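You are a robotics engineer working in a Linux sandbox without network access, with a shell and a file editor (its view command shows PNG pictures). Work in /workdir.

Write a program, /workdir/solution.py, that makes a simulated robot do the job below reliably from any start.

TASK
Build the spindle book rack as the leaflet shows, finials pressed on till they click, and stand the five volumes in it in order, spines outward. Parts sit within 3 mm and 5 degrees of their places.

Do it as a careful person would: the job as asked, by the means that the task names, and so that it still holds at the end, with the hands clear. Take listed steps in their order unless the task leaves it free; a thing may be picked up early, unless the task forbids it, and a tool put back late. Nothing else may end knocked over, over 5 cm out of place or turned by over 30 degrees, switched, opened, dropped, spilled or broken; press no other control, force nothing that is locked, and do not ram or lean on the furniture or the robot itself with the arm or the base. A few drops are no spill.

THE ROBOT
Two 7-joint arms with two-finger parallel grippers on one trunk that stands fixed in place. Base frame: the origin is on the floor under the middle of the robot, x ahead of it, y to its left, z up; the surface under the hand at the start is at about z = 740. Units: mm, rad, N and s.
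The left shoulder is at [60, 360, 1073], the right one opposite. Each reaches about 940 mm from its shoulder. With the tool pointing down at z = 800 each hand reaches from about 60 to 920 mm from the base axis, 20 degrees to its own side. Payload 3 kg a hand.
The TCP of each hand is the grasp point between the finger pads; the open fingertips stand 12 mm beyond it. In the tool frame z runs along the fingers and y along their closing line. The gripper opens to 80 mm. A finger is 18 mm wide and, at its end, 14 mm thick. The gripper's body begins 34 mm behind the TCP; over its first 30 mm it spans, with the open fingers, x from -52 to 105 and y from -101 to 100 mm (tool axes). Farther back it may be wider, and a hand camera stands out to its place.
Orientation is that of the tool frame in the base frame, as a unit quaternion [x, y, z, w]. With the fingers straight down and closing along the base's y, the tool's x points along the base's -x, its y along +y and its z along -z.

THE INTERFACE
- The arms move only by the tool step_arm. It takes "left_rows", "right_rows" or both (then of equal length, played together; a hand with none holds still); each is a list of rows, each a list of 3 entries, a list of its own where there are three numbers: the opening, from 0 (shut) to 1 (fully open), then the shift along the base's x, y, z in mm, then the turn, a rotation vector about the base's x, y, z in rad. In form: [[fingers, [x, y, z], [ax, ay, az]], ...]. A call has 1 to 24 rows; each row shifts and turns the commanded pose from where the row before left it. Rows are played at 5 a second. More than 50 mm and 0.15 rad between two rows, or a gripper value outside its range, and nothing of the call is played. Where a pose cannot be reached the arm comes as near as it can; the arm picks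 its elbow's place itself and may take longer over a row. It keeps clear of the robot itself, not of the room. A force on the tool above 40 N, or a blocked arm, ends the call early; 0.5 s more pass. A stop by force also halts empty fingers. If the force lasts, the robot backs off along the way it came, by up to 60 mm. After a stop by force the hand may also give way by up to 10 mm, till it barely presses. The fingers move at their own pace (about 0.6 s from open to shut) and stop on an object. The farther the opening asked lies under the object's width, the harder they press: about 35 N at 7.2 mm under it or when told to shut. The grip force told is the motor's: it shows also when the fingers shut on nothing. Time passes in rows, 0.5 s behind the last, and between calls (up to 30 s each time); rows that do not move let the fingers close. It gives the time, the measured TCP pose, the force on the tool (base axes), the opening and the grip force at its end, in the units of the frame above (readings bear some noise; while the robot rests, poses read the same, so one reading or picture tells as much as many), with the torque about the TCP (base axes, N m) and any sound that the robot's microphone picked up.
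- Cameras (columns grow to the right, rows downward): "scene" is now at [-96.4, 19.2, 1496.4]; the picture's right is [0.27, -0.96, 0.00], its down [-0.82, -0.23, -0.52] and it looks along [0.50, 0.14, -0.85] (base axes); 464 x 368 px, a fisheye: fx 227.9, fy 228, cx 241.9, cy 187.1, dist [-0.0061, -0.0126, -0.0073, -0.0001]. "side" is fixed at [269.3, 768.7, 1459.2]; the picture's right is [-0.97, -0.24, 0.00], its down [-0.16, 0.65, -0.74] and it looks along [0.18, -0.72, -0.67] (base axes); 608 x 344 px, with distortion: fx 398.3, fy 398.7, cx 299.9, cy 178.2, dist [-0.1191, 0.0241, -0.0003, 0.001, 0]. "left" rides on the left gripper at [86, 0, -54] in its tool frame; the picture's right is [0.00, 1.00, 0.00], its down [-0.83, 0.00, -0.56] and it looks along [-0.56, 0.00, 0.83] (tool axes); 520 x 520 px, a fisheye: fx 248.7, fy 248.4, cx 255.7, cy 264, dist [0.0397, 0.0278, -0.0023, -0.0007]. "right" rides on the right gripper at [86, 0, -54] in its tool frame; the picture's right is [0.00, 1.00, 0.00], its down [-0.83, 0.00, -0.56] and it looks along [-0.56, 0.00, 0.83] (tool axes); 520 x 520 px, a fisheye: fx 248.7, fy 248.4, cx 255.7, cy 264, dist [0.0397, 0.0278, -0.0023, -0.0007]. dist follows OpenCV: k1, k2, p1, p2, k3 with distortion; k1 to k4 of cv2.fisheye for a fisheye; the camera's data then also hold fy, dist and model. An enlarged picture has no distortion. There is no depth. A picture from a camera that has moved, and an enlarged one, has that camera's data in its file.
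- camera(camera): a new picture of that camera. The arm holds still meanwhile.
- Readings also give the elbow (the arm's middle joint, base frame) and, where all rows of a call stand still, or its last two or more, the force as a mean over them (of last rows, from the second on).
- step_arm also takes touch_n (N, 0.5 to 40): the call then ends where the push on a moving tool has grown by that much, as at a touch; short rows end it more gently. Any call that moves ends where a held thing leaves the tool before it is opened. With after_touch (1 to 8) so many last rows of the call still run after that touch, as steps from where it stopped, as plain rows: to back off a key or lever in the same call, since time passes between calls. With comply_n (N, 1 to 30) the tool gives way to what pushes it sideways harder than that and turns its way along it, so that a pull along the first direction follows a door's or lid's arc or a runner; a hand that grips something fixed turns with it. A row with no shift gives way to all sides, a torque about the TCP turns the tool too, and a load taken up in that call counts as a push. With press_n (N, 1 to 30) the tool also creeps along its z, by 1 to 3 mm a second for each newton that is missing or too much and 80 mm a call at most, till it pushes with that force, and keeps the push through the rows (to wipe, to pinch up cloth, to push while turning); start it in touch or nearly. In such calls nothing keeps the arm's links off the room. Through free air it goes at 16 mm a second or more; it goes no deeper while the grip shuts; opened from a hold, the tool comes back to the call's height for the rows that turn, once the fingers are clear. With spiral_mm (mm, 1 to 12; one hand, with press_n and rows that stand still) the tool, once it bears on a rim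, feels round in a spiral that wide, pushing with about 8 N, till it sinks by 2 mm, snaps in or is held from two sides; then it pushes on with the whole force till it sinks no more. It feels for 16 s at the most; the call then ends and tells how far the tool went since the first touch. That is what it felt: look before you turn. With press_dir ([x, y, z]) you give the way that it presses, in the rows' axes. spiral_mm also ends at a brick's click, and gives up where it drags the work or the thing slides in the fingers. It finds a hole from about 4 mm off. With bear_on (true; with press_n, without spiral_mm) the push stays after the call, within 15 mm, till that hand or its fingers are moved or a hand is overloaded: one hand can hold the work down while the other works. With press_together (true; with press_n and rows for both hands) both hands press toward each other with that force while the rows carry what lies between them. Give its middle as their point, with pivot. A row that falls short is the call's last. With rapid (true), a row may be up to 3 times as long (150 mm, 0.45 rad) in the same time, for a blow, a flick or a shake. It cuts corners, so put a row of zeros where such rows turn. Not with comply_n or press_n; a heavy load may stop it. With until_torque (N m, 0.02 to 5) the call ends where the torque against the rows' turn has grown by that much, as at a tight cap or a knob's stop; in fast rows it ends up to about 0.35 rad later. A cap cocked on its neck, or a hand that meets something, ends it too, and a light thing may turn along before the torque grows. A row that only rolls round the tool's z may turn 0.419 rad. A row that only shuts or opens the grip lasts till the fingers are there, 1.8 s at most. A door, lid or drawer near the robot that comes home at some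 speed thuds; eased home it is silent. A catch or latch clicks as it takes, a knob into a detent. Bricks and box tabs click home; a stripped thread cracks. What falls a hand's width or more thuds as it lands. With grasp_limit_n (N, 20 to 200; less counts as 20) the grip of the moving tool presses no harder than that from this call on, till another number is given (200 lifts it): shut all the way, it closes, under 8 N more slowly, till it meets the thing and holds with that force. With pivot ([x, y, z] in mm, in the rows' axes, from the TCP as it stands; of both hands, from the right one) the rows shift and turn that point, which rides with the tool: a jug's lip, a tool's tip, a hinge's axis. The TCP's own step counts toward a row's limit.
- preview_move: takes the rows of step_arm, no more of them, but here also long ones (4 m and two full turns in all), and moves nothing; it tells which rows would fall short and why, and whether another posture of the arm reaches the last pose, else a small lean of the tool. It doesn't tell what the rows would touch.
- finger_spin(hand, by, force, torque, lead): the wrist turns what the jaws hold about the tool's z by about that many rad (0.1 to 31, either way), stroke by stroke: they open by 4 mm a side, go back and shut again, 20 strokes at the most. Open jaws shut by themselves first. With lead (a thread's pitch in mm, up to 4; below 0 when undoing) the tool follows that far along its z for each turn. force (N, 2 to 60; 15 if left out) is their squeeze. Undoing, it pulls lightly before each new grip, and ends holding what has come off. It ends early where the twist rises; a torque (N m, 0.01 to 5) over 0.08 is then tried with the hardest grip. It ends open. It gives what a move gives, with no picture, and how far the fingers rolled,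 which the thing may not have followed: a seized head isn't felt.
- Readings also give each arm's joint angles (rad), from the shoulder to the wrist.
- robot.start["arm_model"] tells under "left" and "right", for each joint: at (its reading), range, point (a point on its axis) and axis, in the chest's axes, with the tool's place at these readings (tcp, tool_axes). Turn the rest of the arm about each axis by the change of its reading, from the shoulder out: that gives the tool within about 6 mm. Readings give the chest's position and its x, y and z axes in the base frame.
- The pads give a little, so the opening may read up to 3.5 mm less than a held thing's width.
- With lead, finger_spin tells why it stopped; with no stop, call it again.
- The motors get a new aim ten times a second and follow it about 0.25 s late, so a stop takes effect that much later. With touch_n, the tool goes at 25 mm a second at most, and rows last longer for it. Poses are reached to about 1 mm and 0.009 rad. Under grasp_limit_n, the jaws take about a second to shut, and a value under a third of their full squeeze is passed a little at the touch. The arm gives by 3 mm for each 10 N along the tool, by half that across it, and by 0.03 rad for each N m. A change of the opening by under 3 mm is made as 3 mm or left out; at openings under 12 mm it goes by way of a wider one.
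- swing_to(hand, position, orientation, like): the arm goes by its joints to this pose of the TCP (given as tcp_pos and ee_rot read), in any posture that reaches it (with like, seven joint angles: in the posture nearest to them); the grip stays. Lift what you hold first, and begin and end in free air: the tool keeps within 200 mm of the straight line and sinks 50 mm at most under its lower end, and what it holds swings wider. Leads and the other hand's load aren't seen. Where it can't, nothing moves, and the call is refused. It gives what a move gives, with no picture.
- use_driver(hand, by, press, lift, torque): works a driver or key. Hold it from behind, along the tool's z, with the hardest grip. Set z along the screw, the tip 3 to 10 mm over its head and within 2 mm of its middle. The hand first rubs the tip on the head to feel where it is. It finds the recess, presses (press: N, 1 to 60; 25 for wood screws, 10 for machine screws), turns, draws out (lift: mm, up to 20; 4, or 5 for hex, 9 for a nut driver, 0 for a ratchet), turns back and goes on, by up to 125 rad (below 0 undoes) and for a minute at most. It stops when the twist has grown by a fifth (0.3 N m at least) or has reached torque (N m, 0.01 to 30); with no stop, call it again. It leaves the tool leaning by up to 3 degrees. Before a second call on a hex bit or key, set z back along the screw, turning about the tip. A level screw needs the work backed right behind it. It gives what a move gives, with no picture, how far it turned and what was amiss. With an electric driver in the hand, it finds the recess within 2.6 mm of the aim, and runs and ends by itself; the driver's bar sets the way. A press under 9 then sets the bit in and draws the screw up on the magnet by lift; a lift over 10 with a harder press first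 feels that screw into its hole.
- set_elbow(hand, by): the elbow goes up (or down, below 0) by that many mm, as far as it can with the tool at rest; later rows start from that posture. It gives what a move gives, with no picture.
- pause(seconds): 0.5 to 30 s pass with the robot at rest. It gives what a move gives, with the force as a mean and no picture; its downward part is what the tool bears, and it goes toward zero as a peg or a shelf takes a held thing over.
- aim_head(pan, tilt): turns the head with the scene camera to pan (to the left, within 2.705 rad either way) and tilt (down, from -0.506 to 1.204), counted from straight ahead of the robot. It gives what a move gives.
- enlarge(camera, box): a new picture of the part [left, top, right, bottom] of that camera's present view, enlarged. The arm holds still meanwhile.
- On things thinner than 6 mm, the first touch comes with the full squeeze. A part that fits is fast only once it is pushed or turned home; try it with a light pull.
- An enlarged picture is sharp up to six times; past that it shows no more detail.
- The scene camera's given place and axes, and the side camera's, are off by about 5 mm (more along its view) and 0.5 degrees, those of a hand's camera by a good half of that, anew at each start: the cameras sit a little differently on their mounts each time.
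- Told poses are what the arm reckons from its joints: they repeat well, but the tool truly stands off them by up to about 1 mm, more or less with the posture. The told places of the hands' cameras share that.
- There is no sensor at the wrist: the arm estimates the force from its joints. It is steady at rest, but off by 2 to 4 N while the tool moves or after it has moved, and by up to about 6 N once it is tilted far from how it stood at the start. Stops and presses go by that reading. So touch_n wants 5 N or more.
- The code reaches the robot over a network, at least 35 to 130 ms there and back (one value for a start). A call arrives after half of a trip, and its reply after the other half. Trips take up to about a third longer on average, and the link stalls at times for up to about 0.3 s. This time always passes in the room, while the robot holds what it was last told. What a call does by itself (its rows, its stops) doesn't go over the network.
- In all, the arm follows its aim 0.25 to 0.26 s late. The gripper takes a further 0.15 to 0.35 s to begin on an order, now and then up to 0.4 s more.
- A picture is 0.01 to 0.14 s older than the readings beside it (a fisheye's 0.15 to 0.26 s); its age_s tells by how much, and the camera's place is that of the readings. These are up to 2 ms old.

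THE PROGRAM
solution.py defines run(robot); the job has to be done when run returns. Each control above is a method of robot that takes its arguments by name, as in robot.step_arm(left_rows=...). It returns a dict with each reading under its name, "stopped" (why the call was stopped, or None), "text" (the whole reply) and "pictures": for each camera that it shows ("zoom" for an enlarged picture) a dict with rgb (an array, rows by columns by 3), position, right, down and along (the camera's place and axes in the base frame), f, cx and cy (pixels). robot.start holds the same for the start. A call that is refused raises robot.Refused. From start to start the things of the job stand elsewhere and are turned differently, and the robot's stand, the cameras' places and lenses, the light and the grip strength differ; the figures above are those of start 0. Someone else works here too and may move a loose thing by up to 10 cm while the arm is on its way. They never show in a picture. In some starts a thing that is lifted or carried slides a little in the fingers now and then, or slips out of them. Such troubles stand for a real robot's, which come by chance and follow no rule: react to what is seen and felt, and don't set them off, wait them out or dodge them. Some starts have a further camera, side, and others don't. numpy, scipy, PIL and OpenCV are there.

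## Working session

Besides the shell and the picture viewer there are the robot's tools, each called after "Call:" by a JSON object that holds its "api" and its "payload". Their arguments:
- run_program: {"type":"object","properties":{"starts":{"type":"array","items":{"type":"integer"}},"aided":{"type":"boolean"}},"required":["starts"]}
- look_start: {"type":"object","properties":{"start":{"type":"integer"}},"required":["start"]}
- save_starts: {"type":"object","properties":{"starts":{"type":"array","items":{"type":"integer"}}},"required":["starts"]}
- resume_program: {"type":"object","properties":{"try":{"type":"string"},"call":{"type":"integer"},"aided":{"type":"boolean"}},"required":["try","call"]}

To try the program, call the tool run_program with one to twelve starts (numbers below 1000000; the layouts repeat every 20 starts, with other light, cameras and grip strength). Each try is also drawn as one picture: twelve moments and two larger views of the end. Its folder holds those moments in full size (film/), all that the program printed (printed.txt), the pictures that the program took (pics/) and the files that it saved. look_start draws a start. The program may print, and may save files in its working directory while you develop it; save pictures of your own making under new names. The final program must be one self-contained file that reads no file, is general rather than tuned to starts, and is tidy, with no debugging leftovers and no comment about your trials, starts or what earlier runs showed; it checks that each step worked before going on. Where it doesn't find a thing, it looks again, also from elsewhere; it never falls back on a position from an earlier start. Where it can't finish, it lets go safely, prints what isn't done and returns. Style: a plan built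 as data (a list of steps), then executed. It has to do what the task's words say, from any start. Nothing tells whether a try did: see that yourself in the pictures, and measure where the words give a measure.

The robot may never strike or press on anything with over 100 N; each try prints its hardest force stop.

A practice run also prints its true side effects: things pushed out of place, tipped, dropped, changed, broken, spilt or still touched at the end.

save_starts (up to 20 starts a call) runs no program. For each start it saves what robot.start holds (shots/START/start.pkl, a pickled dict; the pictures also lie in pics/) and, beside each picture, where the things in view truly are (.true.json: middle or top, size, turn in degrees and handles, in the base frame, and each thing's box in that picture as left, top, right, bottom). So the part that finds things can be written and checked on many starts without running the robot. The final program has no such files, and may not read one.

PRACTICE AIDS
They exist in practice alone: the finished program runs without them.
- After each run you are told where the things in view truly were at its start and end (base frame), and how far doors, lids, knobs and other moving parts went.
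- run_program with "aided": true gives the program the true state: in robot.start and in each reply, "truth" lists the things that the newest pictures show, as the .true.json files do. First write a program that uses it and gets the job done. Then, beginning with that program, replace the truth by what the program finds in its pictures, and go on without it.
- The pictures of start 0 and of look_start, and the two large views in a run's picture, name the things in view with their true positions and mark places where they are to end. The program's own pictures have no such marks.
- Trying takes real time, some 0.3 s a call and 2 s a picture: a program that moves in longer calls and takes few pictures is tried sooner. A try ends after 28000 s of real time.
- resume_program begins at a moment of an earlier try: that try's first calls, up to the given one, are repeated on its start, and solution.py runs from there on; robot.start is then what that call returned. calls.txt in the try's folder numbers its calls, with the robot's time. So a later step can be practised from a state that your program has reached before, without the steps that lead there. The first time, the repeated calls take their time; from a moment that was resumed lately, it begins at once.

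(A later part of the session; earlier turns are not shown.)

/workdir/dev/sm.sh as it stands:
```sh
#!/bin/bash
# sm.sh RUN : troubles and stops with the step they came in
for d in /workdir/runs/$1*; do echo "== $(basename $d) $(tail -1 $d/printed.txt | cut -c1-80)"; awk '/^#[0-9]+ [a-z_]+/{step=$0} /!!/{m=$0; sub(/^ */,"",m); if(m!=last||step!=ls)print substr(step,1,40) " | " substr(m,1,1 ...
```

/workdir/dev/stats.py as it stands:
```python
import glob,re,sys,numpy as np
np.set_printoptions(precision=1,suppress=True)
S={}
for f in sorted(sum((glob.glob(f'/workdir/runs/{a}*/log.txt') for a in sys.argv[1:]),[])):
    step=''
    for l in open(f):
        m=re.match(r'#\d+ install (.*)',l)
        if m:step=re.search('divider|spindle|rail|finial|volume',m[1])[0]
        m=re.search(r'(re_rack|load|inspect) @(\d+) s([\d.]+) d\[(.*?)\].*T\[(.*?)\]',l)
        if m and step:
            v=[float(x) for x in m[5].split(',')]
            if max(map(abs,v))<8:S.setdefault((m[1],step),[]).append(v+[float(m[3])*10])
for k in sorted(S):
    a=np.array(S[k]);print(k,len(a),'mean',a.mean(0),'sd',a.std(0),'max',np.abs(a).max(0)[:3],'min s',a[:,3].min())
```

Call:
{"api": "run_program", "payload": {"starts": [200,208,211,242,246,247,250,253,254,257,258,259], "aided": true}}

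```text
start 200: the program ran to its end; ended at 1828 s after 1282 calls; force stops 0; side effects: none; picture: runs/049_start200/film.png
truly, at the start (base frame, mm): rack base middle [518.0, 125.0, 757.0], turned -90.0 degrees; spindle middle [580.0, -64.0, 796.0], turned 1.0 degrees; spindle middle [581.0, -114.0, 796.0], turned 1.0 degrees; spindle middle [581.0, -164.0, 796.0], turned 1.0 degrees; spindle middle [582.0, -214.0, 796.0], turned 1.0 degrees; long rail middle [361.0, 132.0, 747.0], turned -78.0 degrees; short rail middle [299.0, 255.0, 747.0], turned 1.0 degrees; short rail middle [337.0, -110.0, 747.0], turned 163.0 degrees; divider middle [478.0, -110.0, 784.0], turned -90.0 degrees; divider middle [478.0, -158.0, 784.0], turned -90.0 degrees; divider middle [478.0, -206.0, 784.0], turned -90.0 degrees; divider middle [478.0, -254.0, 784.0], turned -90.0 degrees; red volume middle [553.0, 432.0, 817.0], turned -95.0 degrees; blue volume middle [409.0, 346.0, 817.0], turned -95.0 degrees; yellow volume middle [547.0, 366.0, 817.0], turned -95.0 degrees; green volume middle [541.0, 300.0, 817.0], turned -95.0 degrees
truly, at the end (base frame, mm): rack base middle [499.0, 125.0, 757.0], turned -90.0 degrees; spindle middle [554.0, 227.0, 808.0], turned -45.0 degrees; spindle middle [443.0, 23.0, 808.0], turned 14.0 degrees; spindle middle [443.0, 227.0, 808.0], turned 46.0 degrees; spindle middle [555.0, 23.0, 808.0], turned 16.0 degrees; long rail middle [555.0, 125.0, 839.0], turned -90.0 degrees; short rail middle [500.0, 23.0, 839.0], turned -90.0 degrees; short rail middle [499.0, 227.0, 839.0], turned -90.0 degrees; divider middle [491.0, 185.0, 796.0], turned -90.0 degrees; divider middle [491.0, 66.0, 796.0], turned -90.0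 degrees; divider middle [490.0, 145.0, 796.0], turned -90.0 degrees; divider middle [491.0, 106.0, 796.0], turned -90.0 degrees; red volume middle [489.0, 204.0, 845.0], turned -91.0 degrees; blue volume middle [492.0, 166.0, 845.0], turned -90.0 degrees; yellow volume middle [490.0, 125.0, 845.0], turned -90.0 degrees; green volume middle [491.0, 85.0, 845.0], turned -90.0 degrees
off: 0 clicks 4 332 MB

start 208: the program ran to its end; ended at 1367 s after 887 calls; force stops 0; side effects: none; picture: runs/049_start208/film.png
truly, at the start (base frame, mm): rack base middle [720.0, 34.0, 757.0], turned -93.0 degrees; spindle middle [777.0, -172.0, 796.0], turned 0.0 degrees; spindle middle [777.0, -222.0, 796.0], turned 0.0 degrees; spindle middle [777.0, -272.0, 796.0], turned 0.0 degrees; spindle middle [777.0, -322.0, 796.0], turned 0.0 degrees; long rail middle [590.0, 50.0, 747.0], turned -84.0 degrees; short rail middle [522.0, 94.0, 747.0], turned 12.0 degrees; short rail middle [510.0, -310.0, 747.0], turned -8.0 degrees; divider middle [654.0, -151.0, 784.0], turned -87.0 degrees; divider middle [656.0, -199.0, 784.0], turned -87.0 degrees; divider middle [658.0, -247.0, 784.0], turned -87.0 degrees; divider middle [661.0, -295.0, 784.0], turned -87.0 degrees; red volume middle [750.0, 340.0, 817.0], turned -92.0 degrees; blue volume middle [611.0, 244.0, 817.0], turned -92.0 degrees; yellow volume middle [748.0, 274.0, 817.0], turned -92.0 degrees; green volume middle [747.0, 208.0, 817.0], turned -92.0 degrees
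truly, at the end (base frame, mm): rack base middle [692.0, 36.0, 757.0], turned -93.0 degrees; spindle middle [632.0, -63.0, 808.0], turned 12.0 degrees; spindle middle [641.0, 140.0, 808.0], turned 43.0 degrees; spindle middle [743.0, -68.0, 808.0], turned 27.0 degrees; spindle middle [752.0, 135.0, 808.0], turned 58.0 degrees; long rail middle [748.0, 33.0, 839.0], turned -92.0 degrees; short rail middle [697.0, 137.0, 839.0], turned -93.0 degrees; short rail middle [688.0, -66.0, 839.0], turned -92.0 degrees; divider middle [686.0, 95.0, 796.0], turned -93.0 degrees; divider middle [681.0, -23.0, 796.0], turned -93.0 degrees; divider middle [683.0, 16.0, 796.0], turned -92.0 degrees; divider middle [684.0, 56.0, 796.0], turned -92.0 degrees; red volume middle [687.0, 116.0, 845.0], turned -93.0 degrees; blue volume middle [687.0, 76.0, 845.0], turned -92.0 degrees; yellow volume middle [684.0, 35.0, 845.0], turned -92.0 degrees; green volume middle [681.0, -2.0, 845.0], turned -92.0 degrees
off: 0 clicks 4 323 MB

start 211: the program ran to its end; ended at 1704 s after 1118 calls; force stops 0; side effects: none; picture: runs/049_start211/film.png
truly, at the start (base frame, mm): rack base middle [766.0, 12.0, 757.0], turned -95.0 degrees; spindle middle [845.0, -160.0, 796.0], turned 0.0 degrees; spindle middle [845.0, -210.0, 796.0], turned 0.0 degrees; spindle middle [845.0, -260.0, 796.0], turned 0.0 degrees; spindle middle [845.0, -310.0, 796.0], turned 0.0 degrees; long rail middle [634.0, -32.0, 747.0], turned -98.0 degrees; short rail middle [569.0, -101.0, 747.0], turned 179.0 degrees; short rail middle [506.0, 39.0, 747.0], turned -175.0 degrees; divider middle [740.0, -169.0, 784.0], turned -86.0 degrees; divider middle [744.0, -216.0, 784.0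], turned -86.0 degrees; divider middle [747.0, -264.0, 784.0], turned -86.0 degrees; divider middle [750.0, -312.0, 784.0], turned -86.0 degrees; red volume middle [813.0, 331.0, 817.0], turned -90.0 degrees; blue volume middle [677.0, 232.0, 817.0], turned -90.0 degrees; yellow volume middle [813.0, 265.0, 817.0], turned -90.0 degrees; green volume middle [813.0, 199.0, 817.0], turned -90.0 degrees
truly, at the end (base frame, mm): rack base middle [735.0, 15.0, 757.0], turned -95.0 degrees; spindle middle [670.0, -81.0, 808.0], turned 10.0 degrees; spindle middle [688.0, 122.0, 808.0], turned 26.0 degrees; spindle middle [781.0, -91.0, 808.0], turned 26.0 degrees; spindle middle [799.0, 112.0, 808.0], turned 41.0 degrees; long rail middle [790.0, 11.0, 839.0], turned -95.0 degrees; short rail middle [726.0, -87.0, 839.0], turned -95.0 degrees; short rail middle [743.0, 117.0, 839.0], turned -95.0 degrees; divider middle [725.0, -4.0, 796.0], turned -95.0 degrees; divider middle [728.0, 36.0, 796.0], turned 85.0 degrees; divider middle [722.0, -43.0, 796.0], turned -95.0 degrees; divider middle [732.0, 75.0, 796.0], turned -95.0 degrees; red volume middle [731.0, 94.0, 845.0], turned -95.0 degrees; blue volume middle [731.0, 55.0, 845.0], turned -95.0 degrees; yellow volume middle [728.0, 14.0, 845.0], turned -95.0 degrees; green volume middle [724.0, -24.0, 845.0], turned -95.0 degrees
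off: volume 1:[0.0, -2.9, 0.0]t0 1 clicks 4 312 MB

start 242: the program ran to its end; ended at 1838 s after 1250 calls; force stops 0; side effects: none; picture: runs/049_start242/film.png
truly, at the start (base frame, mm): rack base middle [727.0, 135.0, 757.0], turned -90.0 degrees; spindle middle [795.0, -60.0, 796.0], turned 0.0 degrees; spindle middle [795.0, -110.0, 796.0], turned 0.0 degrees; spindle middle [795.0, -160.0, 796.0], turned 0.0 degrees; spindle middle [795.0, -210.0, 796.0], turned 0.0 degrees; long rail middle [506.0, -25.0, 747.0], turned 89.0 degrees; short rail middle [494.0, 235.0, 747.0], turned 8.0 degrees; short rail middle [457.0, -10.0, 747.0], turned -179.0 degrees; divider middle [675.0, -48.0, 784.0], turned -87.0 degrees; divider middle [678.0, -96.0, 784.0], turned -87.0 degrees; divider middle [680.0, -144.0, 784.0], turned -87.0 degrees; divider middle [682.0, -192.0, 784.0], turned -87.0 degrees; red volume middle [746.0, 451.0, 817.0], turned -86.0 degrees; blue volume middle [617.0, 344.0, 817.0], turned -86.0 degrees; yellow volume middle [750.0, 385.0, 817.0], turned -86.0 degrees; green volume middle [754.0, 319.0, 817.0], turned -86.0 degrees
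truly, at the end (base frame, mm): rack base middle [699.0, 135.0, 757.0], turned -90.0 degrees; spindle middle [755.0, 237.0, 808.0], turned 79.0 degrees; spindle middle [644.0, 33.0, 808.0], turned 15.0 degrees; spindle middle [643.0, 237.0, 808.0], turned 30.0 degrees; spindle middle [756.0, 34.0, 808.0], turned 14.0 degrees; long rail middle [755.0, 136.0, 839.0], turned 90.0 degrees; short rail middle [700.0, 33.0, 839.0], turned -89.0 degrees; short rail middle [699.0, 237.0, 839.0], turned -90.0 degrees; divider middle [690.0, 194.0, 796.0], turned -90.0 degrees; divider middle [691.0, 155.0, 796.0], turned -90.0 degrees; divider middle [692.0, 76.0, 796.0], turned -90.0 degrees; divider middle [691.0, 115.0, 796.0], turned -90.0 degrees; red volume middle [689.0, 215.0, 845.0], turned -90.0 degrees; blue volume middle [692.0, 175.0, 845.0], turned -90.0 degrees; yellow volume middle [690.0, 135.0, 845.0], turned -90.0 degrees; green volume middle [691.0, 96.0, 845.0], turned -90.0 degrees
off: 0 clicks 4 317 MB

start 246: the program ran to its end; ended at 1824 s after 1173 calls; force stops 0; side effects: none; picture: runs/049_start246/film.png
truly, at the start (base frame, mm): rack base middle [582.0, 58.0, 757.0], turned -92.0 degrees; spindle middle [645.0, -110.0, 796.0], turned 0.0 degrees; spindle middle [645.0, -160.0, 796.0], turned 0.0 degrees; spindle middle [645.0, -210.0, 796.0], turned 0.0 degrees; spindle middle [645.0, -260.0, 796.0], turned 0.0 degrees; long rail middle [454.0, 96.0, 747.0], turned -101.0 degrees; short rail middle [383.0, 153.0, 747.0], turned -175.0 degrees; short rail middle [374.0, -89.0, 747.0], turned 49.0 degrees; divider middle [549.0, -152.0, 784.0], turned -94.0 degrees; divider middle [545.0, -200.0, 784.0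], turned -94.0 degrees; divider middle [542.0, -248.0, 784.0], turned -94.0 degrees; divider middle [539.0, -296.0, 784.0], turned -94.0 degrees; red volume middle [605.0, 395.0, 817.0], turned -90.0 degrees; blue volume middle [469.0, 296.0, 817.0], turned -90.0 degrees; yellow volume middle [605.0, 329.0, 817.0], turned -90.0 degrees; green volume middle [605.0, 263.0, 817.0], turned -90.0 degrees
truly, at the end (base frame, mm): rack base middle [538.0, 60.0, 757.0], turned -91.0 degrees; spindle middle [484.0, 163.0, 808.0], turned -31.0 degrees; spindle middle [481.0, -41.0, 808.0], turned 29.0 degrees; spindle middle [593.0, -43.0, 808.0], turned 14.0 degrees; spindle middle [596.0, 161.0, 808.0], turned 31.0 degrees; long rail middle [595.0, 59.0, 839.0], turned -91.0 degrees; short rail middle [538.0, -42.0, 839.0], turned -91.0 degrees; short rail middle [540.0, 162.0, 839.0], turned -91.0 degrees; divider middle [530.0, 1.0, 796.0], turned -91.0 degrees; divider middle [530.0, 40.0, 796.0], turned -91.0 degrees; divider middle [530.0, 80.0, 796.0], turned -91.0 degrees; divider middle [531.0, 119.0, 796.0], turned -91.0 degrees; red volume middle [532.0, 141.0, 845.0], turned -91.0 degrees; blue volume middle [532.0, 99.0, 845.0], turned -91.0 degrees; yellow volume middle [531.0, 62.0, 845.0], turned -91.0 degrees; green volume middle [531.0, 21.0, 845.0], turned -91.0 degrees
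off: 0 clicks 4 316 MB

start 247: the program ran to its end; ended at 1665 s after 1080 calls; force stops 0; side effects: none; picture: runs/049_start247/film.png
truly, at the start (base frame, mm): rack base middle [516.0, 64.0, 757.0], turned -91.0 degrees; spindle middle [592.0, -97.0, 796.0], turned 0.0 degrees; spindle middle [593.0, -147.0, 796.0], turned 0.0 degrees; spindle middle [593.0, -197.0, 796.0], turned 0.0 degrees; spindle middle [593.0, -247.0, 796.0], turned 0.0 degrees; long rail middle [376.0, 34.0, 747.0], turned -89.0 degrees; short rail middle [330.0, 152.0, 747.0], turned 0.0 degrees; short rail middle [551.0, -326.0, 747.0], turned -81.0 degrees; divider middle [480.0, -101.0, 784.0], turned -90.0 degrees; divider middle [480.0, -149.0, 784.0], turned -90.0 degrees; divider middle [480.0, -197.0, 784.0], turned -90.0 degrees; divider middle [480.0, -245.0, 784.0], turned -90.0 degrees; red volume middle [549.0, 393.0, 817.0], turned -92.0 degrees; blue volume middle [410.0, 298.0, 817.0], turned -92.0 degrees; yellow volume middle [547.0, 327.0, 817.0], turned -92.0 degrees; green volume middle [545.0, 261.0, 817.0], turned -92.0 degrees
truly, at the end (base frame, mm): rack base middle [494.0, 65.0, 757.0], turned -91.0 degrees; spindle middle [437.0, -35.0, 808.0], turned 29.0 degrees; spindle middle [441.0, 168.0, 808.0], turned 44.0 degrees; spindle middle [549.0, -38.0, 808.0], turned 14.0 degrees; spindle middle [553.0, 166.0, 808.0], turned 45.0 degrees; long rail middle [551.0, 64.0, 839.0], turned -91.0 degrees; short rail middle [497.0, 167.0, 839.0], turned -91.0 degrees; short rail middle [493.0, -37.0, 839.0], turned -91.0 degrees; divider middle [487.0, 124.0, 796.0], turned -91.0 degrees; divider middle [487.0, 85.0, 796.0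], turned -91.0 degrees; divider middle [487.0, 46.0, 796.0], turned -91.0 degrees; divider middle [486.0, 6.0, 796.0], turned -91.0 degrees; red volume middle [487.0, 145.0, 845.0], turned -91.0 degrees; blue volume middle [489.0, 105.0, 845.0], turned -91.0 degrees; yellow volume middle [487.0, 65.0, 845.0], turned -91.0 degrees; green volume middle [485.0, 27.0, 845.0], turned -91.0 degrees
off: 0 clicks 4 361 MB

start 250: the program ran to its end; ended at 1489 s after 970 calls; force stops 0; side effects: none; picture: runs/049_start250/film.png
truly, at the start (base frame, mm): rack base middle [675.0, 58.0, 757.0], turned -94.0 degrees; spindle middle [795.0, -110.0, 796.0], turned 0.0 degrees; spindle middle [795.0, -160.0, 796.0], turned 0.0 degrees; spindle middle [795.0, -210.0, 796.0], turned 0.0 degrees; spindle middle [795.0, -260.0, 796.0], turned 0.0 degrees; long rail middle [477.0, 43.0, 747.0], turned -99.0 degrees; short rail middle [546.0, 137.0, 747.0], turned 12.0 degrees; short rail middle [554.0, -26.0, 747.0], turned 5.0 degrees; divider middle [685.0, -113.0, 784.0], turned -90.0 degrees; divider middle [685.0, -161.0, 784.0], turned -90.0 degrees; divider middle [685.0, -209.0, 784.0], turned -90.0 degrees; divider middle [685.0, -257.0, 784.0], turned -90.0 degrees; red volume middle [763.0, 381.0, 817.0], turned -90.0 degrees; blue volume middle [627.0, 282.0, 817.0], turned -90.0 degrees; yellow volume middle [763.0, 315.0, 817.0], turned -90.0 degrees; green volume middle [763.0, 249.0, 817.0], turned -90.0 degrees
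truly, at the end (base frame, mm): rack base middle [675.0, 58.0, 757.0], turned -94.0 degrees; spindle middle [612.0, -40.0, 808.0], turned 10.0 degrees; spindle middle [627.0, 164.0, 808.0], turned 41.0 degrees; spindle middle [724.0, -48.0, 808.0], turned 10.0 degrees; spindle middle [739.0, 155.0, 808.0], turned 41.0 degrees; long rail middle [732.0, 54.0, 839.0], turned -94.0 degrees; short rail middle [669.0, -44.0, 839.0], turned -94.0 degrees; short rail middle [683.0, 159.0, 839.0], turned -94.0 degrees; divider middle [663.0, -1.0, 796.0], turned -95.0 degrees; divider middle [666.0, 39.0, 796.0], turned -94.0 degrees; divider middle [668.0, 78.0, 796.0], turned -94.0 degrees; divider middle [672.0, 117.0, 796.0], turned -94.0 degrees; red volume middle [672.0, 137.0, 845.0], turned -95.0 degrees; blue volume middle [671.0, 98.0, 845.0], turned -95.0 degrees; yellow volume middle [667.0, 58.0, 845.0], turned -94.0 degrees; green volume middle [665.0, 19.0, 845.0], turned -94.0 degrees
off: 0 clicks 4 312 MB

start 253: the program ran to its end; ended at 1680 s after 1087 calls; force stops 0; side effects: none; picture: runs/049_start253/film.png
truly, at the start (base frame, mm): rack base middle [577.0, 110.0, 757.0], turned -90.0 degrees; spindle middle [637.0, -81.0, 796.0], turned -4.0 degrees; spindle middle [634.0, -131.0, 796.0], turned -4.0 degrees; spindle middle [630.0, -181.0, 796.0], turned -4.0 degrees; spindle middle [627.0, -231.0, 796.0], turned -4.0 degrees; long rail middle [308.0, 47.0, 747.0], turned -90.0 degrees; short rail middle [435.0, 163.0, 747.0], turned -7.0 degrees; short rail middle [414.0, 28.0, 747.0], turned -116.0 degrees; divider middle [524.0, -73.0, 784.0], turned -90.0 degrees; divider middle [524.0, -121.0, 784.0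], turned -90.0 degrees; divider middle [524.0, -169.0, 784.0], turned -90.0 degrees; divider middle [524.0, -217.0, 784.0], turned -90.0 degrees; red volume middle [613.0, 431.0, 817.0], turned -90.0 degrees; blue volume middle [477.0, 332.0, 817.0], turned -90.0 degrees; yellow volume middle [613.0, 365.0, 817.0], turned -90.0 degrees; green volume middle [613.0, 299.0, 817.0], turned -90.0 degrees
truly, at the end (base frame, mm): rack base middle [550.0, 110.0, 757.0], turned -90.0 degrees; spindle middle [605.0, 212.0, 808.0], turned -45.0 degrees; spindle middle [493.0, 211.0, 808.0], turned 45.0 degrees; spindle middle [495.0, 8.0, 808.0], turned 32.0 degrees; spindle middle [607.0, 8.0, 808.0], turned 15.0 degrees; long rail middle [606.0, 110.0, 839.0], turned -90.0 degrees; short rail middle [551.0, 8.0, 839.0], turned -90.0 degrees; short rail middle [549.0, 212.0, 839.0], turned -90.0 degrees; divider middle [541.0, 169.0, 796.0], turned -90.0 degrees; divider middle [542.0, 50.0, 796.0], turned -89.0 degrees; divider middle [542.0, 90.0, 796.0], turned -90.0 degrees; divider middle [542.0, 130.0, 796.0], turned -89.0 degrees; red volume middle [540.0, 189.0, 845.0], turned -90.0 degrees; blue volume middle [543.0, 149.0, 845.0], turned -90.0 degrees; yellow volume middle [542.0, 109.0, 845.0], turned -89.0 degrees; green volume middle [543.0, 70.0, 845.0], turned -90.0 degrees
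off: 0 clicks 4 314 MB

start 254: the program ran to its end; ended at 1421 s after 941 calls; force stops 0; side effects: none; picture: runs/049_start254/film.png
truly, at the start (base frame, mm): rack base middle [573.0, 81.0, 757.0], turned -96.0 degrees; spindle middle [637.0, -129.0, 796.0], turned 2.0 degrees; spindle middle [639.0, -179.0, 796.0], turned 2.0 degrees; spindle middle [640.0, -229.0, 796.0], turned 2.0 degrees; spindle middle [641.0, -279.0, 796.0], turned 2.0 degrees; long rail middle [323.0, 95.0, 747.0], turned -94.0 degrees; short rail middle [401.0, 148.0, 747.0], turned -8.0 degrees; short rail middle [384.0, -250.0, 747.0], turned 73.0 degrees; divider middle [539.0, -121.0, 784.0], turned -91.0 degrees; divider middle [538.0, -169.0, 784.0], turned -91.0 degrees; divider middle [537.0, -217.0, 784.0], turned -91.0 degrees; divider middle [536.0, -265.0, 784.0], turned -91.0 degrees; red volume middle [601.0, 401.0, 817.0], turned -90.0 degrees; blue volume middle [465.0, 302.0, 817.0], turned -90.0 degrees; yellow volume middle [601.0, 335.0, 817.0], turned -90.0 degrees; green volume middle [600.0, 269.0, 817.0], turned -90.0 degrees
truly, at the end (base frame, mm): rack base middle [555.0, 83.0, 757.0], turned -95.0 degrees; spindle middle [620.0, 179.0, 808.0], turned -4.0 degrees; spindle middle [490.0, -13.0, 808.0], turned 25.0 degrees; spindle middle [508.0, 190.0, 808.0], turned 41.0 degrees; spindle middle [601.0, -23.0, 808.0], turned 24.0 degrees; long rail middle [611.0, 78.0, 839.0], turned -95.0 degrees; short rail middle [546.0, -18.0, 839.0], turned -95.0 degrees; short rail middle [564.0, 184.0, 839.0], turned -95.0 degrees; divider middle [541.0, 25.0, 796.0], turned -95.0 degrees; divider middle [545.0, 65.0, 796.0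], turned -95.0 degrees; divider middle [549.0, 104.0, 796.0], turned -95.0 degrees; divider middle [553.0, 143.0, 796.0], turned -95.0 degrees; red volume middle [552.0, 162.0, 845.0], turned -95.0 degrees; blue volume middle [551.0, 123.0, 845.0], turned -95.0 degrees; yellow volume middle [546.0, 83.0, 845.0], turned -95.0 degrees; green volume middle [544.0, 45.0, 845.0], turned -95.0 degrees
off: 0 clicks 4 312 MB

start 257: the program ran to its end; ended at 1733 s after 1223 calls; force stops 0; side effects: none; picture: runs/049_start257/film.png
truly, at the start (base frame, mm): rack base middle [679.0, 63.0, 757.0], turned -90.0 degrees; spindle middle [711.0, -122.0, 796.0], turned -3.0 degrees; spindle middle [708.0, -172.0, 796.0], turned -3.0 degrees; spindle middle [706.0, -222.0, 796.0], turned -3.0 degrees; spindle middle [703.0, -272.0, 796.0], turned -3.0 degrees; long rail middle [539.0, 77.0, 747.0], turned -84.0 degrees; short rail middle [433.0, 140.0, 747.0], turned 8.0 degrees; short rail middle [460.0, -79.0, 747.0], turned 153.0 degrees; divider middle [573.0, -114.0, 784.0], turned -79.0 degrees; divider middle [582.0, -161.0, 784.0], turned -79.0 degrees; divider middle [591.0, -209.0, 784.0], turned -79.0 degrees; divider middle [600.0, -256.0, 784.0], turned -79.0 degrees; red volume middle [713.0, 381.0, 817.0], turned -90.0 degrees; blue volume middle [577.0, 282.0, 817.0], turned -90.0 degrees; yellow volume middle [713.0, 315.0, 817.0], turned -90.0 degrees; green volume middle [713.0, 249.0, 817.0], turned -90.0 degrees
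truly, at the end (base frame, mm): rack base middle [640.0, 65.0, 757.0], turned -89.0 degrees; spindle middle [695.0, 167.0, 808.0], turned 76.0 degrees; spindle middle [584.0, -38.0, 808.0], turned 16.0 degrees; spindle middle [583.0, 166.0, 808.0], turned 31.0 degrees; spindle middle [696.0, -37.0, 808.0], turned 15.0 degrees; long rail middle [696.0, 65.0, 839.0], turned -89.0 degrees; short rail middle [640.0, -37.0, 839.0], turned -89.0 degrees; short rail middle [639.0, 167.0, 839.0], turned -90.0 degrees; divider middle [632.0, 6.0, 796.0], turned -89.0 degrees; divider middle [631.0, 45.0, 796.0], turned -89.0 degrees; divider middle [631.0, 85.0, 796.0], turned -89.0 degrees; divider middle [631.0, 124.0, 796.0], turned -89.0 degrees; red volume middle [713.0, 381.0, 817.0], turned -90.0 degrees; blue volume middle [577.0, 282.0, 817.0], turned -90.0 degrees; yellow volume middle [713.0, 315.0, 817.0], turned -90.0 degrees; green volume middle [713.0, 249.0, 817.0], turned -90.0 degrees
front right finial <run_path>.Trouble: the finial is not where it was
off: volume 1:[-236.3, 86.5, -28.0]t0 volume 2:[-178.9, -51.2, -28.0]t0 volume 3:[-248.7, 85.4, -28.0]t0 volume 4:[-221.9, 84.2, -28.0]t0 4 clicks 3 324 MB

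start 258: the program ran to its end; ended at 1096 s after 739 calls; force stops 0; side effects: rack finial1 is still touched; picture: runs/049_start258/film.png
truly, at the start (base frame, mm): rack base middle [658.0, 18.0, 757.0], turned -93.0 degrees; spindle middle [745.0, -160.0, 796.0], turned 0.0 degrees; spindle middle [745.0, -210.0, 796.0], turned 0.0 degrees; spindle middle [745.0, -260.0, 796.0], turned 0.0 degrees; spindle middle [745.0, -310.0, 796.0], turned 0.0 degrees; long rail middle [531.0, -61.0, 747.0], turned -95.0 degrees; short rail middle [435.0, 174.0, 747.0], turned -164.0 degrees; short rail middle [475.0, -75.0, 747.0], turned -11.0 degrees; divider middle [649.0, -168.0, 784.0], turned -93.0 degrees; divider middle [647.0, -215.0, 784.0], turned -93.0 degrees; divider middle [644.0, -263.0, 784.0], turned -93.0 degrees; divider middle [642.0, -311.0, 784.0], turned -93.0 degrees; red volume middle [713.0, 331.0, 817.0], turned -90.0 degrees; blue volume middle [577.0, 232.0, 817.0], turned -90.0 degrees; yellow volume middle [713.0, 265.0, 817.0], turned -90.0 degrees; green volume middle [713.0, 199.0, 817.0], turned -90.0 degrees
truly, at the end (base frame, mm): rack base middle [645.0, 20.0, 757.0], turned -93.0 degrees; spindle middle [585.0, -79.0, 808.0], turned 16.0 degrees; spindle middle [594.0, 124.0, 808.0], turned 43.0 degrees; spindle middle [696.0, -85.0, 808.0], turned 12.0 degrees; spindle middle [706.0, 118.0, 808.0], turned 57.0 degrees; long rail middle [701.0, 16.0, 839.0], turned -93.0 degrees; short rail middle [641.0, -82.0, 843.0], turned -93.0 degrees; short rail middle [651.0, 121.0, 839.0], turned -93.0 degrees; divider middle [635.0, -39.0, 796.0], turned -92.0 degrees; divider middle [636.0, 0.0,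 796.0], turned -93.0 degrees; divider middle [638.0, 40.0, 796.0], turned -93.0 degrees; divider middle [641.0, 79.0, 796.0], turned -93.0 degrees; red volume middle [713.0, 331.0, 817.0], turned -90.0 degrees; blue volume middle [577.0, 232.0, 817.0], turned -90.0 degrees; yellow volume middle [713.0, 265.0, 817.0], turned -90.0 degrees; green volume middle [713.0, 199.0, 817.0], turned -90.0 degrees
back right finial Refused: row 14 steps farther than a row can; nothing moved
off: right rail:[0.6, 1.4, 4.0]t4 volume 1:[-235.7, 59.6, -28.0]t0 volume 2:[-169.0, -71.0, -28.0]t0 volume 3:[-248.2, 63.1, -28.0]t0 5 clicks 1 314 MB

start 259: the program ran to its end; ended at 1909 s after 1265 calls; force stops 0; side effects: none; picture: runs/049_start259/film.png
truly, at the start (base frame, mm): rack base middle [507.0, 35.0, 757.0], turned -91.0 degrees; spindle middle [595.0, -160.0, 796.0], turned 0.0 degrees; spindle middle [595.0, -210.0, 796.0], turned 0.0 degrees; spindle middle [595.0, -260.0, 796.0], turned 0.0 degrees; spindle middle [595.0, -310.0, 796.0], turned 0.0 degrees; long rail middle [391.0, 30.0, 747.0], turned -87.0 degrees; short rail middle [342.0, 86.0, 747.0], turned -6.0 degrees; short rail middle [302.0, -255.0, 747.0], turned -149.0 degrees; divider middle [454.0, -146.0, 784.0], turned -74.0 degrees; divider middle [467.0, -193.0, 784.0], turned -74.0 degrees; divider middle [480.0, -239.0, 784.0], turned -74.0 degrees; divider middle [493.0, -285.0, 784.0], turned -74.0 degrees; red volume middle [563.0, 331.0, 817.0], turned -90.0 degrees; blue volume middle [427.0, 232.0, 817.0], turned -90.0 degrees; yellow volume middle [563.0, 265.0, 817.0], turned -90.0 degrees; green volume middle [563.0, 199.0, 817.0], turned -90.0 degrees
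truly, at the end (base frame, mm): rack base middle [495.0, 35.0, 757.0], turned -90.0 degrees; spindle middle [552.0, 137.0, 808.0], turned -78.0 degrees; spindle middle [438.0, -66.0, 808.0], turned 31.0 degrees; spindle middle [439.0, 138.0, 808.0], turned 45.0 degrees; spindle middle [551.0, -67.0, 808.0], turned 29.0 degrees; long rail middle [551.0, 35.0, 839.0], turned -90.0 degrees; short rail middle [495.0, -67.0, 839.0], turned -90.0 degrees; short rail middle [496.0, 137.0, 839.0], turned -90.0 degrees; divider middle [487.0, 95.0, 796.0], turned -91.0 degrees; divider middle [488.0, 56.0, 796.0], turned -90.0 degrees; divider middle [486.0, -24.0, 796.0], turned -90.0 degrees; divider middle [486.0, 16.0, 796.0], turned -90.0 degrees; red volume middle [487.0, 115.0, 845.0], turned -91.0 degrees; blue volume middle [488.0, 77.0, 845.0], turned -91.0 degrees; yellow volume middle [486.0, -4.0, 845.0], turned -90.0 degrees; green volume middle [558.0, 200.0, 823.0], turned -90.0 degrees
off: volume 2:[-2.8, 1.0, 0.0]t0 volume 3:[39.0, -1.0, 0.0]t0 volume 4:[-204.2, 71.0, -22.0]t7 3 clicks 4 323 MB
```

```bash
cd /workdir; dev/sm.sh 049 14 | cut -c1-150; grep -h CAL runs/049*/log.txt | cut -c1-190 | sed 's/, /,/g' | awk '{print $2,$3,$5,$6,$7,$8,$9}' | head -24; dev/py dev/stats.py 049
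```

```text
== 049_start200 off: 0 clicks 4 332 MB
#220 install divider 2 | !! the right hand was stopped on its way
#272 install divider 2 | !! the divider 2 does not sit right
#324 install divider 2 | !! the divider 2 does not sit right
#397 install divider 2 | !! the left hand was stopped on its way
#819 install back left finial | !! the right hand finds no free way
#836 install back left finial | !! the right hand finds no free way
== 049_start208 off: 0 clicks 4 323 MB
== 049_start211 off: volume 1:[0.0, -2.9, 0.0]t0 1 clicks 4 312 MB
#245 install divider 2 | !! the right hand was stopped on its way
#508 install back rail | !! the right hand was stopped on its way
#722 install back right finial | !! the right hand was stopped on its way
== 049_start242 off: 0 clicks 4 317 MB
#103 make_room | !! the left hand was stopped on its way
#205 make_room | !! the left hand was stopped on its way
#544 install back rail | !! the back rail does not sit right
#731 install back left finial | !! the finial lies otherwise than it did
#925 install front right finial | !! the finial lies otherwise than it did
#990 install volume 1 | !! the volume 1 does not sit right
#1164 install volume 5 | !! the left hand was stopped on its way
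== 049_start246 off: 0 clicks 4 316 MB
#488 install left rail | !! the left rail does not sit right
#598 install right rail | !! the right rail does not sit right
#682 install right rail | !! the right rail does not sit right
#950 install front right finial | !! the finial lies otherwise than it did
== 049_start247 off: 0 clicks 4 361 MB
#103 make_room | !! the right hand was stopped on its way
#280 install divider 3 | !! the right hand was stopped on its way
#668 install back left finial | !! the finial lies otherwise than it did
#676 install back left finial | !! the right hand was stopped on its way
#725 install back left finial | !! the right hand finds no free way
== 049_start250 off: 0 clicks 4 312 MB
#628 install back left finial | !! the finial lies otherwise than it did
== 049_start253 off: 0 clicks 4 314 MB
#556 install right rail | !! the short rail is not where it was
#733 install front left finial | !! the left hand finds no free way
#876 install volume 1 | !! the volume 1 does not sit right
== 049_start254 off: 0 clicks 4 312 MB
#584 install back right finial | !! the finial lies otherwise than it did
== 049_start257 off: volume 1:[-236.3, 86.5, -28.0]t0 volume 2:[-178.9, -51.2, -28.0]t0 volume 3
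#269 install divider 3 | !! the right hand was stopped on its way
#601 install right rail | !! the short rail is not where it was
#849 install front right finial | !! the right hand was stopped on its way
#896 install front right finial | !! the finial is not where it was
#936 install front right finial | !! the finial is not where it was
#976 install front right finial | !! the finial is not where it was
#1016 install front right finial | !! the finial is not where it was
#1056 install front right finial | !! the finial is not where it was
#1096 install front right finial | !! the finial is not where it was
#1136 install front right finial | !! the finial is not where it was
#1176 install front right finial | !! the finial is not where it was
#1216 install front right finial | !! the finial is not where it was
== 049_start258 off: right rail:[0.6, 1.4, 4.0]t4 volume 1:[-235.7, 59.6, -28.0]t0 volume 2:[-16
#599 install back right finial | !! the rack is not where it was
#626 install back right finial | !! the rack is not where it was
#639 install back right finial | !! the rack is not where it was
#652 install back right finial | !! the rack is not where it was
#665 install back right finial | !! the rack is not where it was
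#678 install back right finial | !! the rack is not where it was
#691 install back right finial | !! the rack is not where it was
#704 install back right finial | !! the rack is not where it was
== 049_start259 off: volume 2:[-2.8, 1.0, 0.0]t0 volume 3:[39.0, -1.0, 0.0]t0 volume 4:[-204.2, 
#294 install divider 4 | !! the divider 4 does not sit right
#367 install divider 4 | !! the divider 4 does not sit right
#888 install front right finial | !! the finial did not come along
#1138 install volume 4 | !! the left hand was stopped on its way
right s0.91 r[-0.1,-0.2,0.1] [-0.1,-0.0,-0.2]s0.92 [-0.2,-0.0,-0.5]s0.94 [0.3,0.3,-0.3]s0.90 T[-0.7,0.7,0.0]
left s0.88 r[0.1,-0.5,0.2] [0.1,0.1,-0.0]s0.92 [-0.3,0.0,0.4]s0.89 [0.3,-0.1,-0.1]s0.86 T[-0.3,0.1,0.0]
right s0.90 r[-0.0,-0.1,-0.1] [-0.0,-0.0,0.1]s0.93 [-0.2,-0.1,-0.0]s0.87 [0.2,0.3,-0.2]s0.93 T[0.3,-0.2,0.0]
left s0.91 r[-0.1,-0.2,-0.1] [-0.0,-0.0,-0.0]s0.93 [-0.1,0.0,0.1]s0.89 [0.1,-0.0,-0.3]s0.91 T[0.2,0.1,0.0]
right s0.93 r[0.1,-0.1,0.0] [-0.3,-0.0,-0.2]s0.93 [-0.2,-0.0,-0.5]s0.93 [0.1,0.1,-0.8]s0.95 T[0.0,0.5,0.0]
left s0.90 r[0.0,-0.2,-0.3] [0.1,-0.1,0.2]s0.93 [-0.0,0.3,0.1]s0.92 [-0.0,-0.4,-0.0]s0.92 T[-0.1,0.4,0.0]
right s0.91 r[-0.0,-0.1,-0.2] [-0.1,-0.0,-0.4]s0.94 [-0.2,-0.2,-0.7]s0.89 [0.0,0.3,-0.7]s0.93 T[0.6,1.4,0.0]
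left s0.83 r[-0.3,-0.6,-0.1] [-0.2,0.0,0.1]s0.86 [-0.2,0.0,-0.2]s0.82 [0.3,-0.1,-0.5]s0.82 T[0.2,-0.1,0.0]
right s0.90 r[-0.3,-0.3,-0.1] [0.0,0.1,-0.0]s0.89 [-0.0,-0.1,-0.3]s0.95 [-0.1,0.2,-0.1]s0.88 T[-0.0,0.2,0.0]
left s0.83 r[-0.2,-0.3,-0.0] [-0.1,0.1,0.1]s0.86 [-0.0,-0.1,0.3]s0.84 [0.4,0.3,-0.1]s0.80 T[-0.0,-0.2,0.0]
right s0.89 r[0.2,-0.1,-0.2] [-0.2,0.1,0.3]s0.89 [0.2,-0.1,-0.2]s0.93 [-0.1,0.1,-0.3]s0.89 T[0.3,0.7,0.0]
left s0.88 r[-0.0,0.1,-0.0] [0.0,0.1,0.4]s0.90 [-0.1,-0.1,0.6]s0.87 [0.5,0.1,0.1]s0.88 T[0.7,1.0,0.0]
right s0.85 r[0.0,-0.1,0.1] [0.1,0.0,-0.5]s0.87 [-0.3,-0.3,-0.9]s0.91 [-0.0,0.5,-0.7]s0.85 T[0.4,0.7,0.0]
left s0.82 r[-0.2,-0.3,0.1] [0.0,0.1,0.4]s0.87 [0.0,-0.2,0.6]s0.80 [0.4,0.4,0.0]s0.79 T[-0.5,-0.2,0.0]
right s0.90 r[0.3,0.1,0.3] [-0.1,-0.1,-0.0]s0.92 [-0.2,0.1,-0.3]s0.94 [0.4,0.0,-0.2]s0.89 T[-0.2,0.3,0.0]
left s0.89 r[-0.2,-0.1,0.0] [0.2,-0.1,0.0]s0.91 [-0.1,0.2,0.6]s0.89 [-0.0,-0.2,0.0]s0.88 T[-0.2,0.2,0.0]
right s0.89 r[0.2,-0.4,0.0] [-0.3,-0.0,-0.1]s0.91 [0.1,0.1,-0.2]s0.91 [0.0,-0.1,-0.4]s0.88 T[0.1,-0.3,0.0]
left s0.92 r[-0.2,-0.3,-0.0] [0.0,0.0,0.1]s0.93 [-0.1,-0.0,0.3]s0.92 [0.1,0.1,0.0]s0.91 T[0.1,-0.7,0.0]
right s0.91 r[0.0,-0.1,-0.1] [-0.1,0.0,0.4]s0.92 [0.2,-0.0,0.2]s0.93 [-0.1,0.0,-0.0]s0.91 T[0.8,-1.3,0.0]
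left s0.91 r[0.0,-0.3,0.0] [-0.0,0.0,-0.8]s0.91 [-0.2,-0.0,-0.2]s0.91 [0.1,0.2,-0.5]s0.90 T[1.3,-0.5,0.0]
right s0.91 r[-0.2,-0.3,-0.0] [0.0,0.1,-0.4]s0.92 [-0.1,-0.2,-0.5]s0.95 [-0.1,0.2,-0.5]s0.89 T[0.3,0.1,0.0]
left s0.91 r[0.4,0.1,-0.1] [0.1,-0.0,-0.3]s0.93 [-0.1,0.1,0.2]s0.90 [0.1,0.0,-0.2]s0.91 T[0.1,-0.6,0.0]
right s0.85 r[-0.0,-0.2,-0.0] [-0.2,-0.0,0.2]s0.87 [0.1,0.0,-0.3]s0.86 [0.0,-0.0,-0.3]s0.84 T[0.8,0.5,0.0]
left s0.92 r[-0.2,-0.4,-0.1] [0.1,-0.0,0.3]s0.91 [-0.1,0.1,0.6]s0.91 [0.0,-0.1,0.1]s0.93 T[0.9,0.5,0.0]
('inspect', 'divider') 57 mean [0.6 0.1 0.5 6.7] sd [0.7 0.5 1.  0.6] max [2.1 1.4 7.9] min s 4.8
('inspect', 'rail') 64 mean [ 0.1 -0.   0.8  7.1] sd [0.7 0.6 1.2 0.6] max [1.3 1.6 4.5] min s 5.8999999999999995
('inspect', 'spindle') 48 mean [0.4 0.2 0.2 6.2] sd [0.5 0.6 0.5 1. ] max [1.5 1.4 1.3] min s 4.2
('inspect', 'volume') 46 mean [-1.   0.6  0.2  8.2] sd [1.3 1.  0.3 0.5] max [3.4 2.8 1. ] min s 6.8999999999999995
('load', 'divider') 178 mean [0.6 0.1 0.2 6.4] sd [0.7 0.4 0.7 0.9] max [3.2 1.  2.3] min s 4.1
('load', 'rail') 244 mean [ 0.3 -0.   0.   7.7] sd [0.6 0.5 1.4 0.8] max [2.6 1.7 6. ] min s 5.4
('load', 'spindle') 155 mean [-0.1  0.   0.9  6.2] sd [0.7 0.6 0.9 0.9] max [2.4 2.5 3.6] min s 1.3
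('load', 'volume') 130 mean [-0.6 -0.1 -0.1  8. ] sd [1.  0.5 0.7 0.4] max [2.4 1.7 1.8] min s 7.0
('re_rack', 'divider') 253 mean [0.7 0.1 0.4 7.6] sd [0.5 0.5 0.3 0.7] max [2.  1.7 1.4] min s 5.8999999999999995
('re_rack', 'finial') 96 mean [0.2 0.2 0.9 6.7] sd [0.8 0.8 0.4 0.6] max [2.3 2.9 2.1] min s 5.5
('re_rack', 'rail') 201 mean [0.2 0.1 0.5 6.2] sd [0.8 0.6 0.4 0.7] max [2.  2.  1.9] min s 4.6000000000000005
('re_rack', 'spindle') 203 mean [0.5 0.4 0.2 7.1] sd [0.6 0.7 0.4 0.7] max [2.1 1.9 1.3] min s 4.9
('re_rack', 'volume') 236 mean [0.1 0.1 0.1 5.9] sd [0.6 0.6 0.2 0.7] max [2.2 1.7 1. ] min s 4.1
```

```bash
cd /workdir; awk '/install volume 3/{p=1} p' runs/049_start259/log.txt | cut -c1-170 | head -110
```

```text
#1085 install volume 3
 #1085 grasp yellow volume(563.2,265.0,746.0|-90.0) Way[left c2.9 [563.0, 265.0, 882.0] yaw0 lean[0.0, 0.0] rel0.0]
   #1090 lift_elbow right (160.0,-719.3,1019.5|105.1) q [-0.7, -0.6, -0.6] -> [-1.0, -0.5, -0.3] plan [-1.3, -0.5, -0.0] 0.4
  resting @1094 s0.88 d[0.1, 0.5, -0.1] r[0.0, 0.0, -0.0]
  -> None gap23.8 
 #1098 bring left volume 3
   #1099 lift_elbow left (563.9,265.8,906.6|-179.7) q [-0.3, 0.2, 0.5] -> [-0.3, 0.2, 0.5] plan [0.2, 0.2, -0.0] 0.0
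   #1101 step_arm {} STOP stopped in row 3 (left hand): the held thing left the tool; the commanded pose is now the measured one SOUND None 
   #1102 swing_back left (564.2,265.5,963.1|-179.7) q [-0.3, 0.1, 0.5] -> [-0.1, 0.0, 0.3] plan [0.2, 0.0, 0.0] 0.6
  #1105 watch_rack left
   load @1107 s0.51 d[0.2, -14.2, 1.7] r[-5.9, 0.0, 0.1] T[84.2, 228.7, -195.4] y-1 t0
   re_rack @1107 s0.69 d[0.3, 1.5, 0.0] r[0.0, 0.0, 0.1] T[-0.6, 0.4, -0.0] y1 t0
   -> True  
  -> Way[left c1.6 [487.0, 35.0, 911.0] yaw-0 lean[0.0, -0.0] rel1]  
 #1107 aim left volume 3 Way[left c1.6 [487.0, 35.0, 911.0] yaw-0 lean[0.0, -0.0] rel1]
  load @1112 s0.54 d[0.5, -25.1, 0.8] r[-10.3, -0.2, 0.2] T[87.3, 229.8, -104.1] y-0 t0
  re_rack @1112 s0.59 d[-0.6, -0.5, 0.3] r[0.0, 0.0, 0.4] T[-0.1, -0.3, -0.3] y0 t0
  load @1115 s0.44 d[0.3, -25.3, 3.7] r[-10.4, -0.1, 0.1] T[89.6, 229.1, -98.0] y-1 t0
  re_rack @1115 s0.62 d[0.3, -0.4, -0.1] r[0.0, 0.0, -0.1] T[0.3, 0.0, 0.1] y0 t0
  load @1118 s0.27 d[0.0, 0.0, 0.0] r[-0.0, 0.0, -0.0] T[76.6, 228.6, -93.7] y-1 t0
  re_rack @1118 s0.64 d[-0.3, 0.4, -0.1] r[0.0, 0.0, -0.0] T[-0.0, -0.3, 0.1] y0 t0
 #1118 shelve left Way[left c1.6 [487.0, 35.0, 911.0] yaw-0 lean[0.0, -0.0] rel1]
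  -> True F[-0.6, 0.6, 0.4] gap0.0 
 #1124 inspect left volume 3
  re_rack @1126 s0.67 d[0.5, -0.0, -0.4] r[0.0, 0.0, 0.0] T[-0.0, 0.2, 0.4] y0 t0
  inspect @1126 s0.40 d[0.3, 6.3, 1.2] r[0.4, -1.4, -0.9] T[76.3, 229.1, -27.6] y-1 t0
 #1126 press volume 3
  #1129 watch_rack left
   re_rack @1131 s0.68 d[-0.6, -0.3, 0.3] r[0.0, 0.0, 0.0] T[0.2, -0.4, -0.3] y0 t0
   -> True  
  #1131 inspect left volume 3
   re_rack @1133 s0.72 d[0.2, 0.2, 0.4] r[0.0, 0.0, 0.1] T[0.1, -0.2, -0.4] y0 t0
   inspect @1133 s0.34 d[0.0, -4.8, -0.5] r[0.5, 0.5, 0.1] T[76.4, 228.8, -28.4] y-1 t0
  #1136 inspect left volume 3
   re_rack @1138 s0.73 d[-0.2, 0.4, 0.3] r[0.0, 0.0, -0.0] T[-0.3, -0.4, -0.3] y0 t0
   inspect @1138 s0.34 d[-0.4, -5.3, -0.4] r[0.2, 0.6, -0.3] T[76.0, 228.6, -28.3] y-1 t0
  -> (0.0,0.0,-14.1|0.0)  
#1138 install volume 4
 #1138 grasp green volume(563.3,199.0,746.0|-90.0) Way[left c4.7 [563.0, 199.0, 883.0] yaw0 lean[-0.0, 15.0] rel0.0]
   #1140 lift_elbow left (487.6,35.0,967.6|120.4) q [-0.1, 0.1, 0.7] -> [-0.1, 0.1, 0.7] plan [0.7, 0.1, -0.0] 0.0
   #1143 swing_back left (487.6,35.0,967.6|120.4) q [-0.1, 0.1, 0.7] -> [0.6, 0.1, 0.0] plan [0.6, 0.1, 0.0] 0.2
  resting @1148 s0.83 d[-0.1, -0.1, -0.1] r[0.0, 0.0, -0.0]
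  -> None gap23.8 
 #1152 bring left volume 4
   #1154 step_arm {} STOP stopped in row 3 (left hand): the held thing left the tool; the commanded pose is now the measured one SOUND None 
  !! the left hand was stopped on its way
 !! the left hand was stopped on its way
#1154 recover 0
 #1155 search green volume(563.2,199.6,840.3|-90.0) 110
  #1171 find_fallen (.,.)
   -> M(564.0,263.9,746.7|90.1) s0.78t1 M(566.1,200.1,752.2|-89.7) s0.78t7 M(565.5,213.9,752.9|90.7) s0.70t8  (5s)
  search @1188 s0.69 d[1.0, 0.6, 0.6] r[0.1, -0.6, -0.8]
#1188 install volume 4
 #1188 grasp green volume(563.4,264.8,747.3|-90.7) Way[left c5.5 [565.0, 264.0, 883.0] yaw-1 lean[0.0, 1.0] rel0.0]
  resting @1193 s0.77 d[0.0, -1.2, -0.3] r[-0.0, -0.0, 0.2]
  -> None gap23.8 
 #1197 bring left volume 4
  #1200 watch_rack left
   load @1202 s0.79 d[-0.6, 0.4, -0.4] r[0.2, 0.2, -0.1] T[69.8, 203.6, -187.9] y0 t7
   re_rack @1202 s0.73 d[1.5, -0.0, 0.2] r[0.0, 0.0, -0.1] T[-0.2, 1.1, -0.2] y0 t0
   -> True  
  -> Way[left c4.2 [488.0, -4.0, 912.0] yaw-0 lean[-0.0, 0.0] rel1]  
 #1202 aim left volume 4 Way[left c4.2 [488.0, -4.0, 912.0] yaw-0 lean[-0.0, 0.0] rel1]
  load @1207 s0.80 d[-0.3, 2.1, -0.4] r[0.6, 0.1, 0.1] T[68.7, 204.7, -98.0] y0 t7
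  re_rack @1207 s0.59 d[-1.1, 0.1, -0.1] r[0.0, 0.0, 0.0] T[-0.3, 0.1, 0.1] y0 t0
  load @1210 s0.74 d[-0.1, -0.0, -0.1] r[-0.0, 0.0, -0.0] T[70.3, 204.4, -89.6] y0 t7
  re_rack @1210 s0.62 d[0.2, -0.1, -0.2] r[0.0, 0.0, 0.0] T[-0.1, 0.3, 0.2] y0 t0
 #1210 shelve left Way[left c4.2 [488.0, -4.0, 912.0] yaw-0 lean[-0.0, 0.0] rel1]
   #1212 step_arm {'touch_n': 10} STOP stopped in row 3 (left hand): the force on the tool changed by as much as was asked; the commanded pose now lies on the row's line,
   #1215 step_arm {'touch_n': 10} STOP stopped in row 4 (left hand): the force on the tool changed by as much as was asked; the commanded pose now lies on the row's line,
  -> True F[-0.9, -1.1, -2.5] gap23.8 
 #1222 inspect left volume 4
  re_rack @1224 s0.57 d[-0.4, -0.5, -0.0] r[0.0, 0.0, -0.0] T[0.4, -0.2, 0.0] y0 t0
  inspect @1224 s0.83 d[-1.2, -0.7, 0.0] r[0.1, 0.5, -0.6] T[70.9, 204.0, -22.0] y0 t7
  -> (-1.2,-0.7,0.0|-0.6)  
#1224 install volume 5
 #1224 grasp purple volume(427.2,297.9,746.0|-90.0) Way[right c3.8 [427.0, 298.0, 882.0] yaw0 lean[0.0, 0.0] rel0.0]
   #1229 lift_elbow left (160.2,719.7,1020.5|-104.9) q [-0.6, -0.6, -0.7] -> [-1.1, -0.5, -0.2] plan [-1.3, -0.5, 0.0] 0.1
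  resting @1234 s0.93 d[0.0, -0.5, 0.2] r[0.0, 0.0, 0.1]
  -> None gap23.8 
 #1238 bring right volume 5
   #1239 lift_elbow right (426.4,297.9,907.8|-179.8) q [0.6, 1.0, 0.7] -> [0.8, 0.9, 0.5] plan [1.1, 0.8, -0.0] 0.8
  #1242 watch_rack right
   load @1244 s0.80 d[-0.2, -0.8, -0.3] r[-0.4, 0.1, 0.1]
   re_rack @1244 s0.63 d[0.9, 0.6, 0.2] r[0.0, 0.0, -0.1] T[-0.3, 0.7, -0.2] y0 t0
   -> True  
  -> Way[right c1.6 [487.0, -43.0, 911.0] yaw-0 lean[0.0, -0.0] rel1]  
 #1244 aim right volume 5 Way[right c1.6 [487.0, -43.0, 911.0] yaw-0 lean[0.0, -0.0] rel1]
  load @1249 s0.78 d[-0.3, -0.1, 0.4] r[0.0, 0.1, -0.1]
  re_rack @1249 s0.55 d[-1.1, -0.6, -0.1] r[0.0, 0.0, 0.4] T[0.8, -0.4, 0.1] y0 t0
  load @1252 s0.80 d[-0.0, -0.1, -0.0] r[-0.0, 0.0, 0.0]
  re_rack @1252 s0.56 d[0.0, 0.1, 0.3] r[0.0, 0.0, -0.0] T[0.7, -0.4, -0.3] y0 t0
 #1252 shelve right Way[right c1.6 [487.0, -43.0, 911.0] yaw-0 lean[0.0, -0.0] rel1]
  -> True F[-0.1, 0.0, -1.1] gap23.8 
 #1258 inspect right volume 5
  re_rack @1260 s0.48 d[0.1, -0.4, 0.1] r[0.0, 0.0, -0.1] T[0.9, -0.3, -0.1] y0 t0
  inspect @1260 s0.76 d[-0.5, -0.5, 0.3] r[-0.2, 0.2, 0.3]
  -> (-0.5,-0.5,0.3|0.3)  
   #1264 lift_elbow right (158.9,-720.2,1019.2|105.0) q [-0.8, -0.5, -0.5] -> [-0.9, -0.5, -0.4] plan [-1.3, -0.5, 0.0] 0.4
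FINAL divider 1 [-1.2, 0.0, 0.0] 0
FINAL divider 2 [-1.4, 1.0, 0.0] 0
FINAL divider 3 [-0.6, -1.0, 0.0] 0
FINAL divider 4 [0.2, -1.0, 0.0] 0
FINAL back left spindle [-0.5, 1.0, 0.0] 0
FINAL back right spindle [0.5, -0.0, 0.0] 0
FINAL front left spindle [-1.5, 0.0, 0.0] 0
FINAL front right spindle [-0.5, -1.0, 0.0] 0
FINAL back rail [0.0, -0.0, 0.0] 0
FINAL left rail [-0.5, 1.1, 0.0] 0
FINAL right rail [0.5, 0.1, 0.0] 0
```

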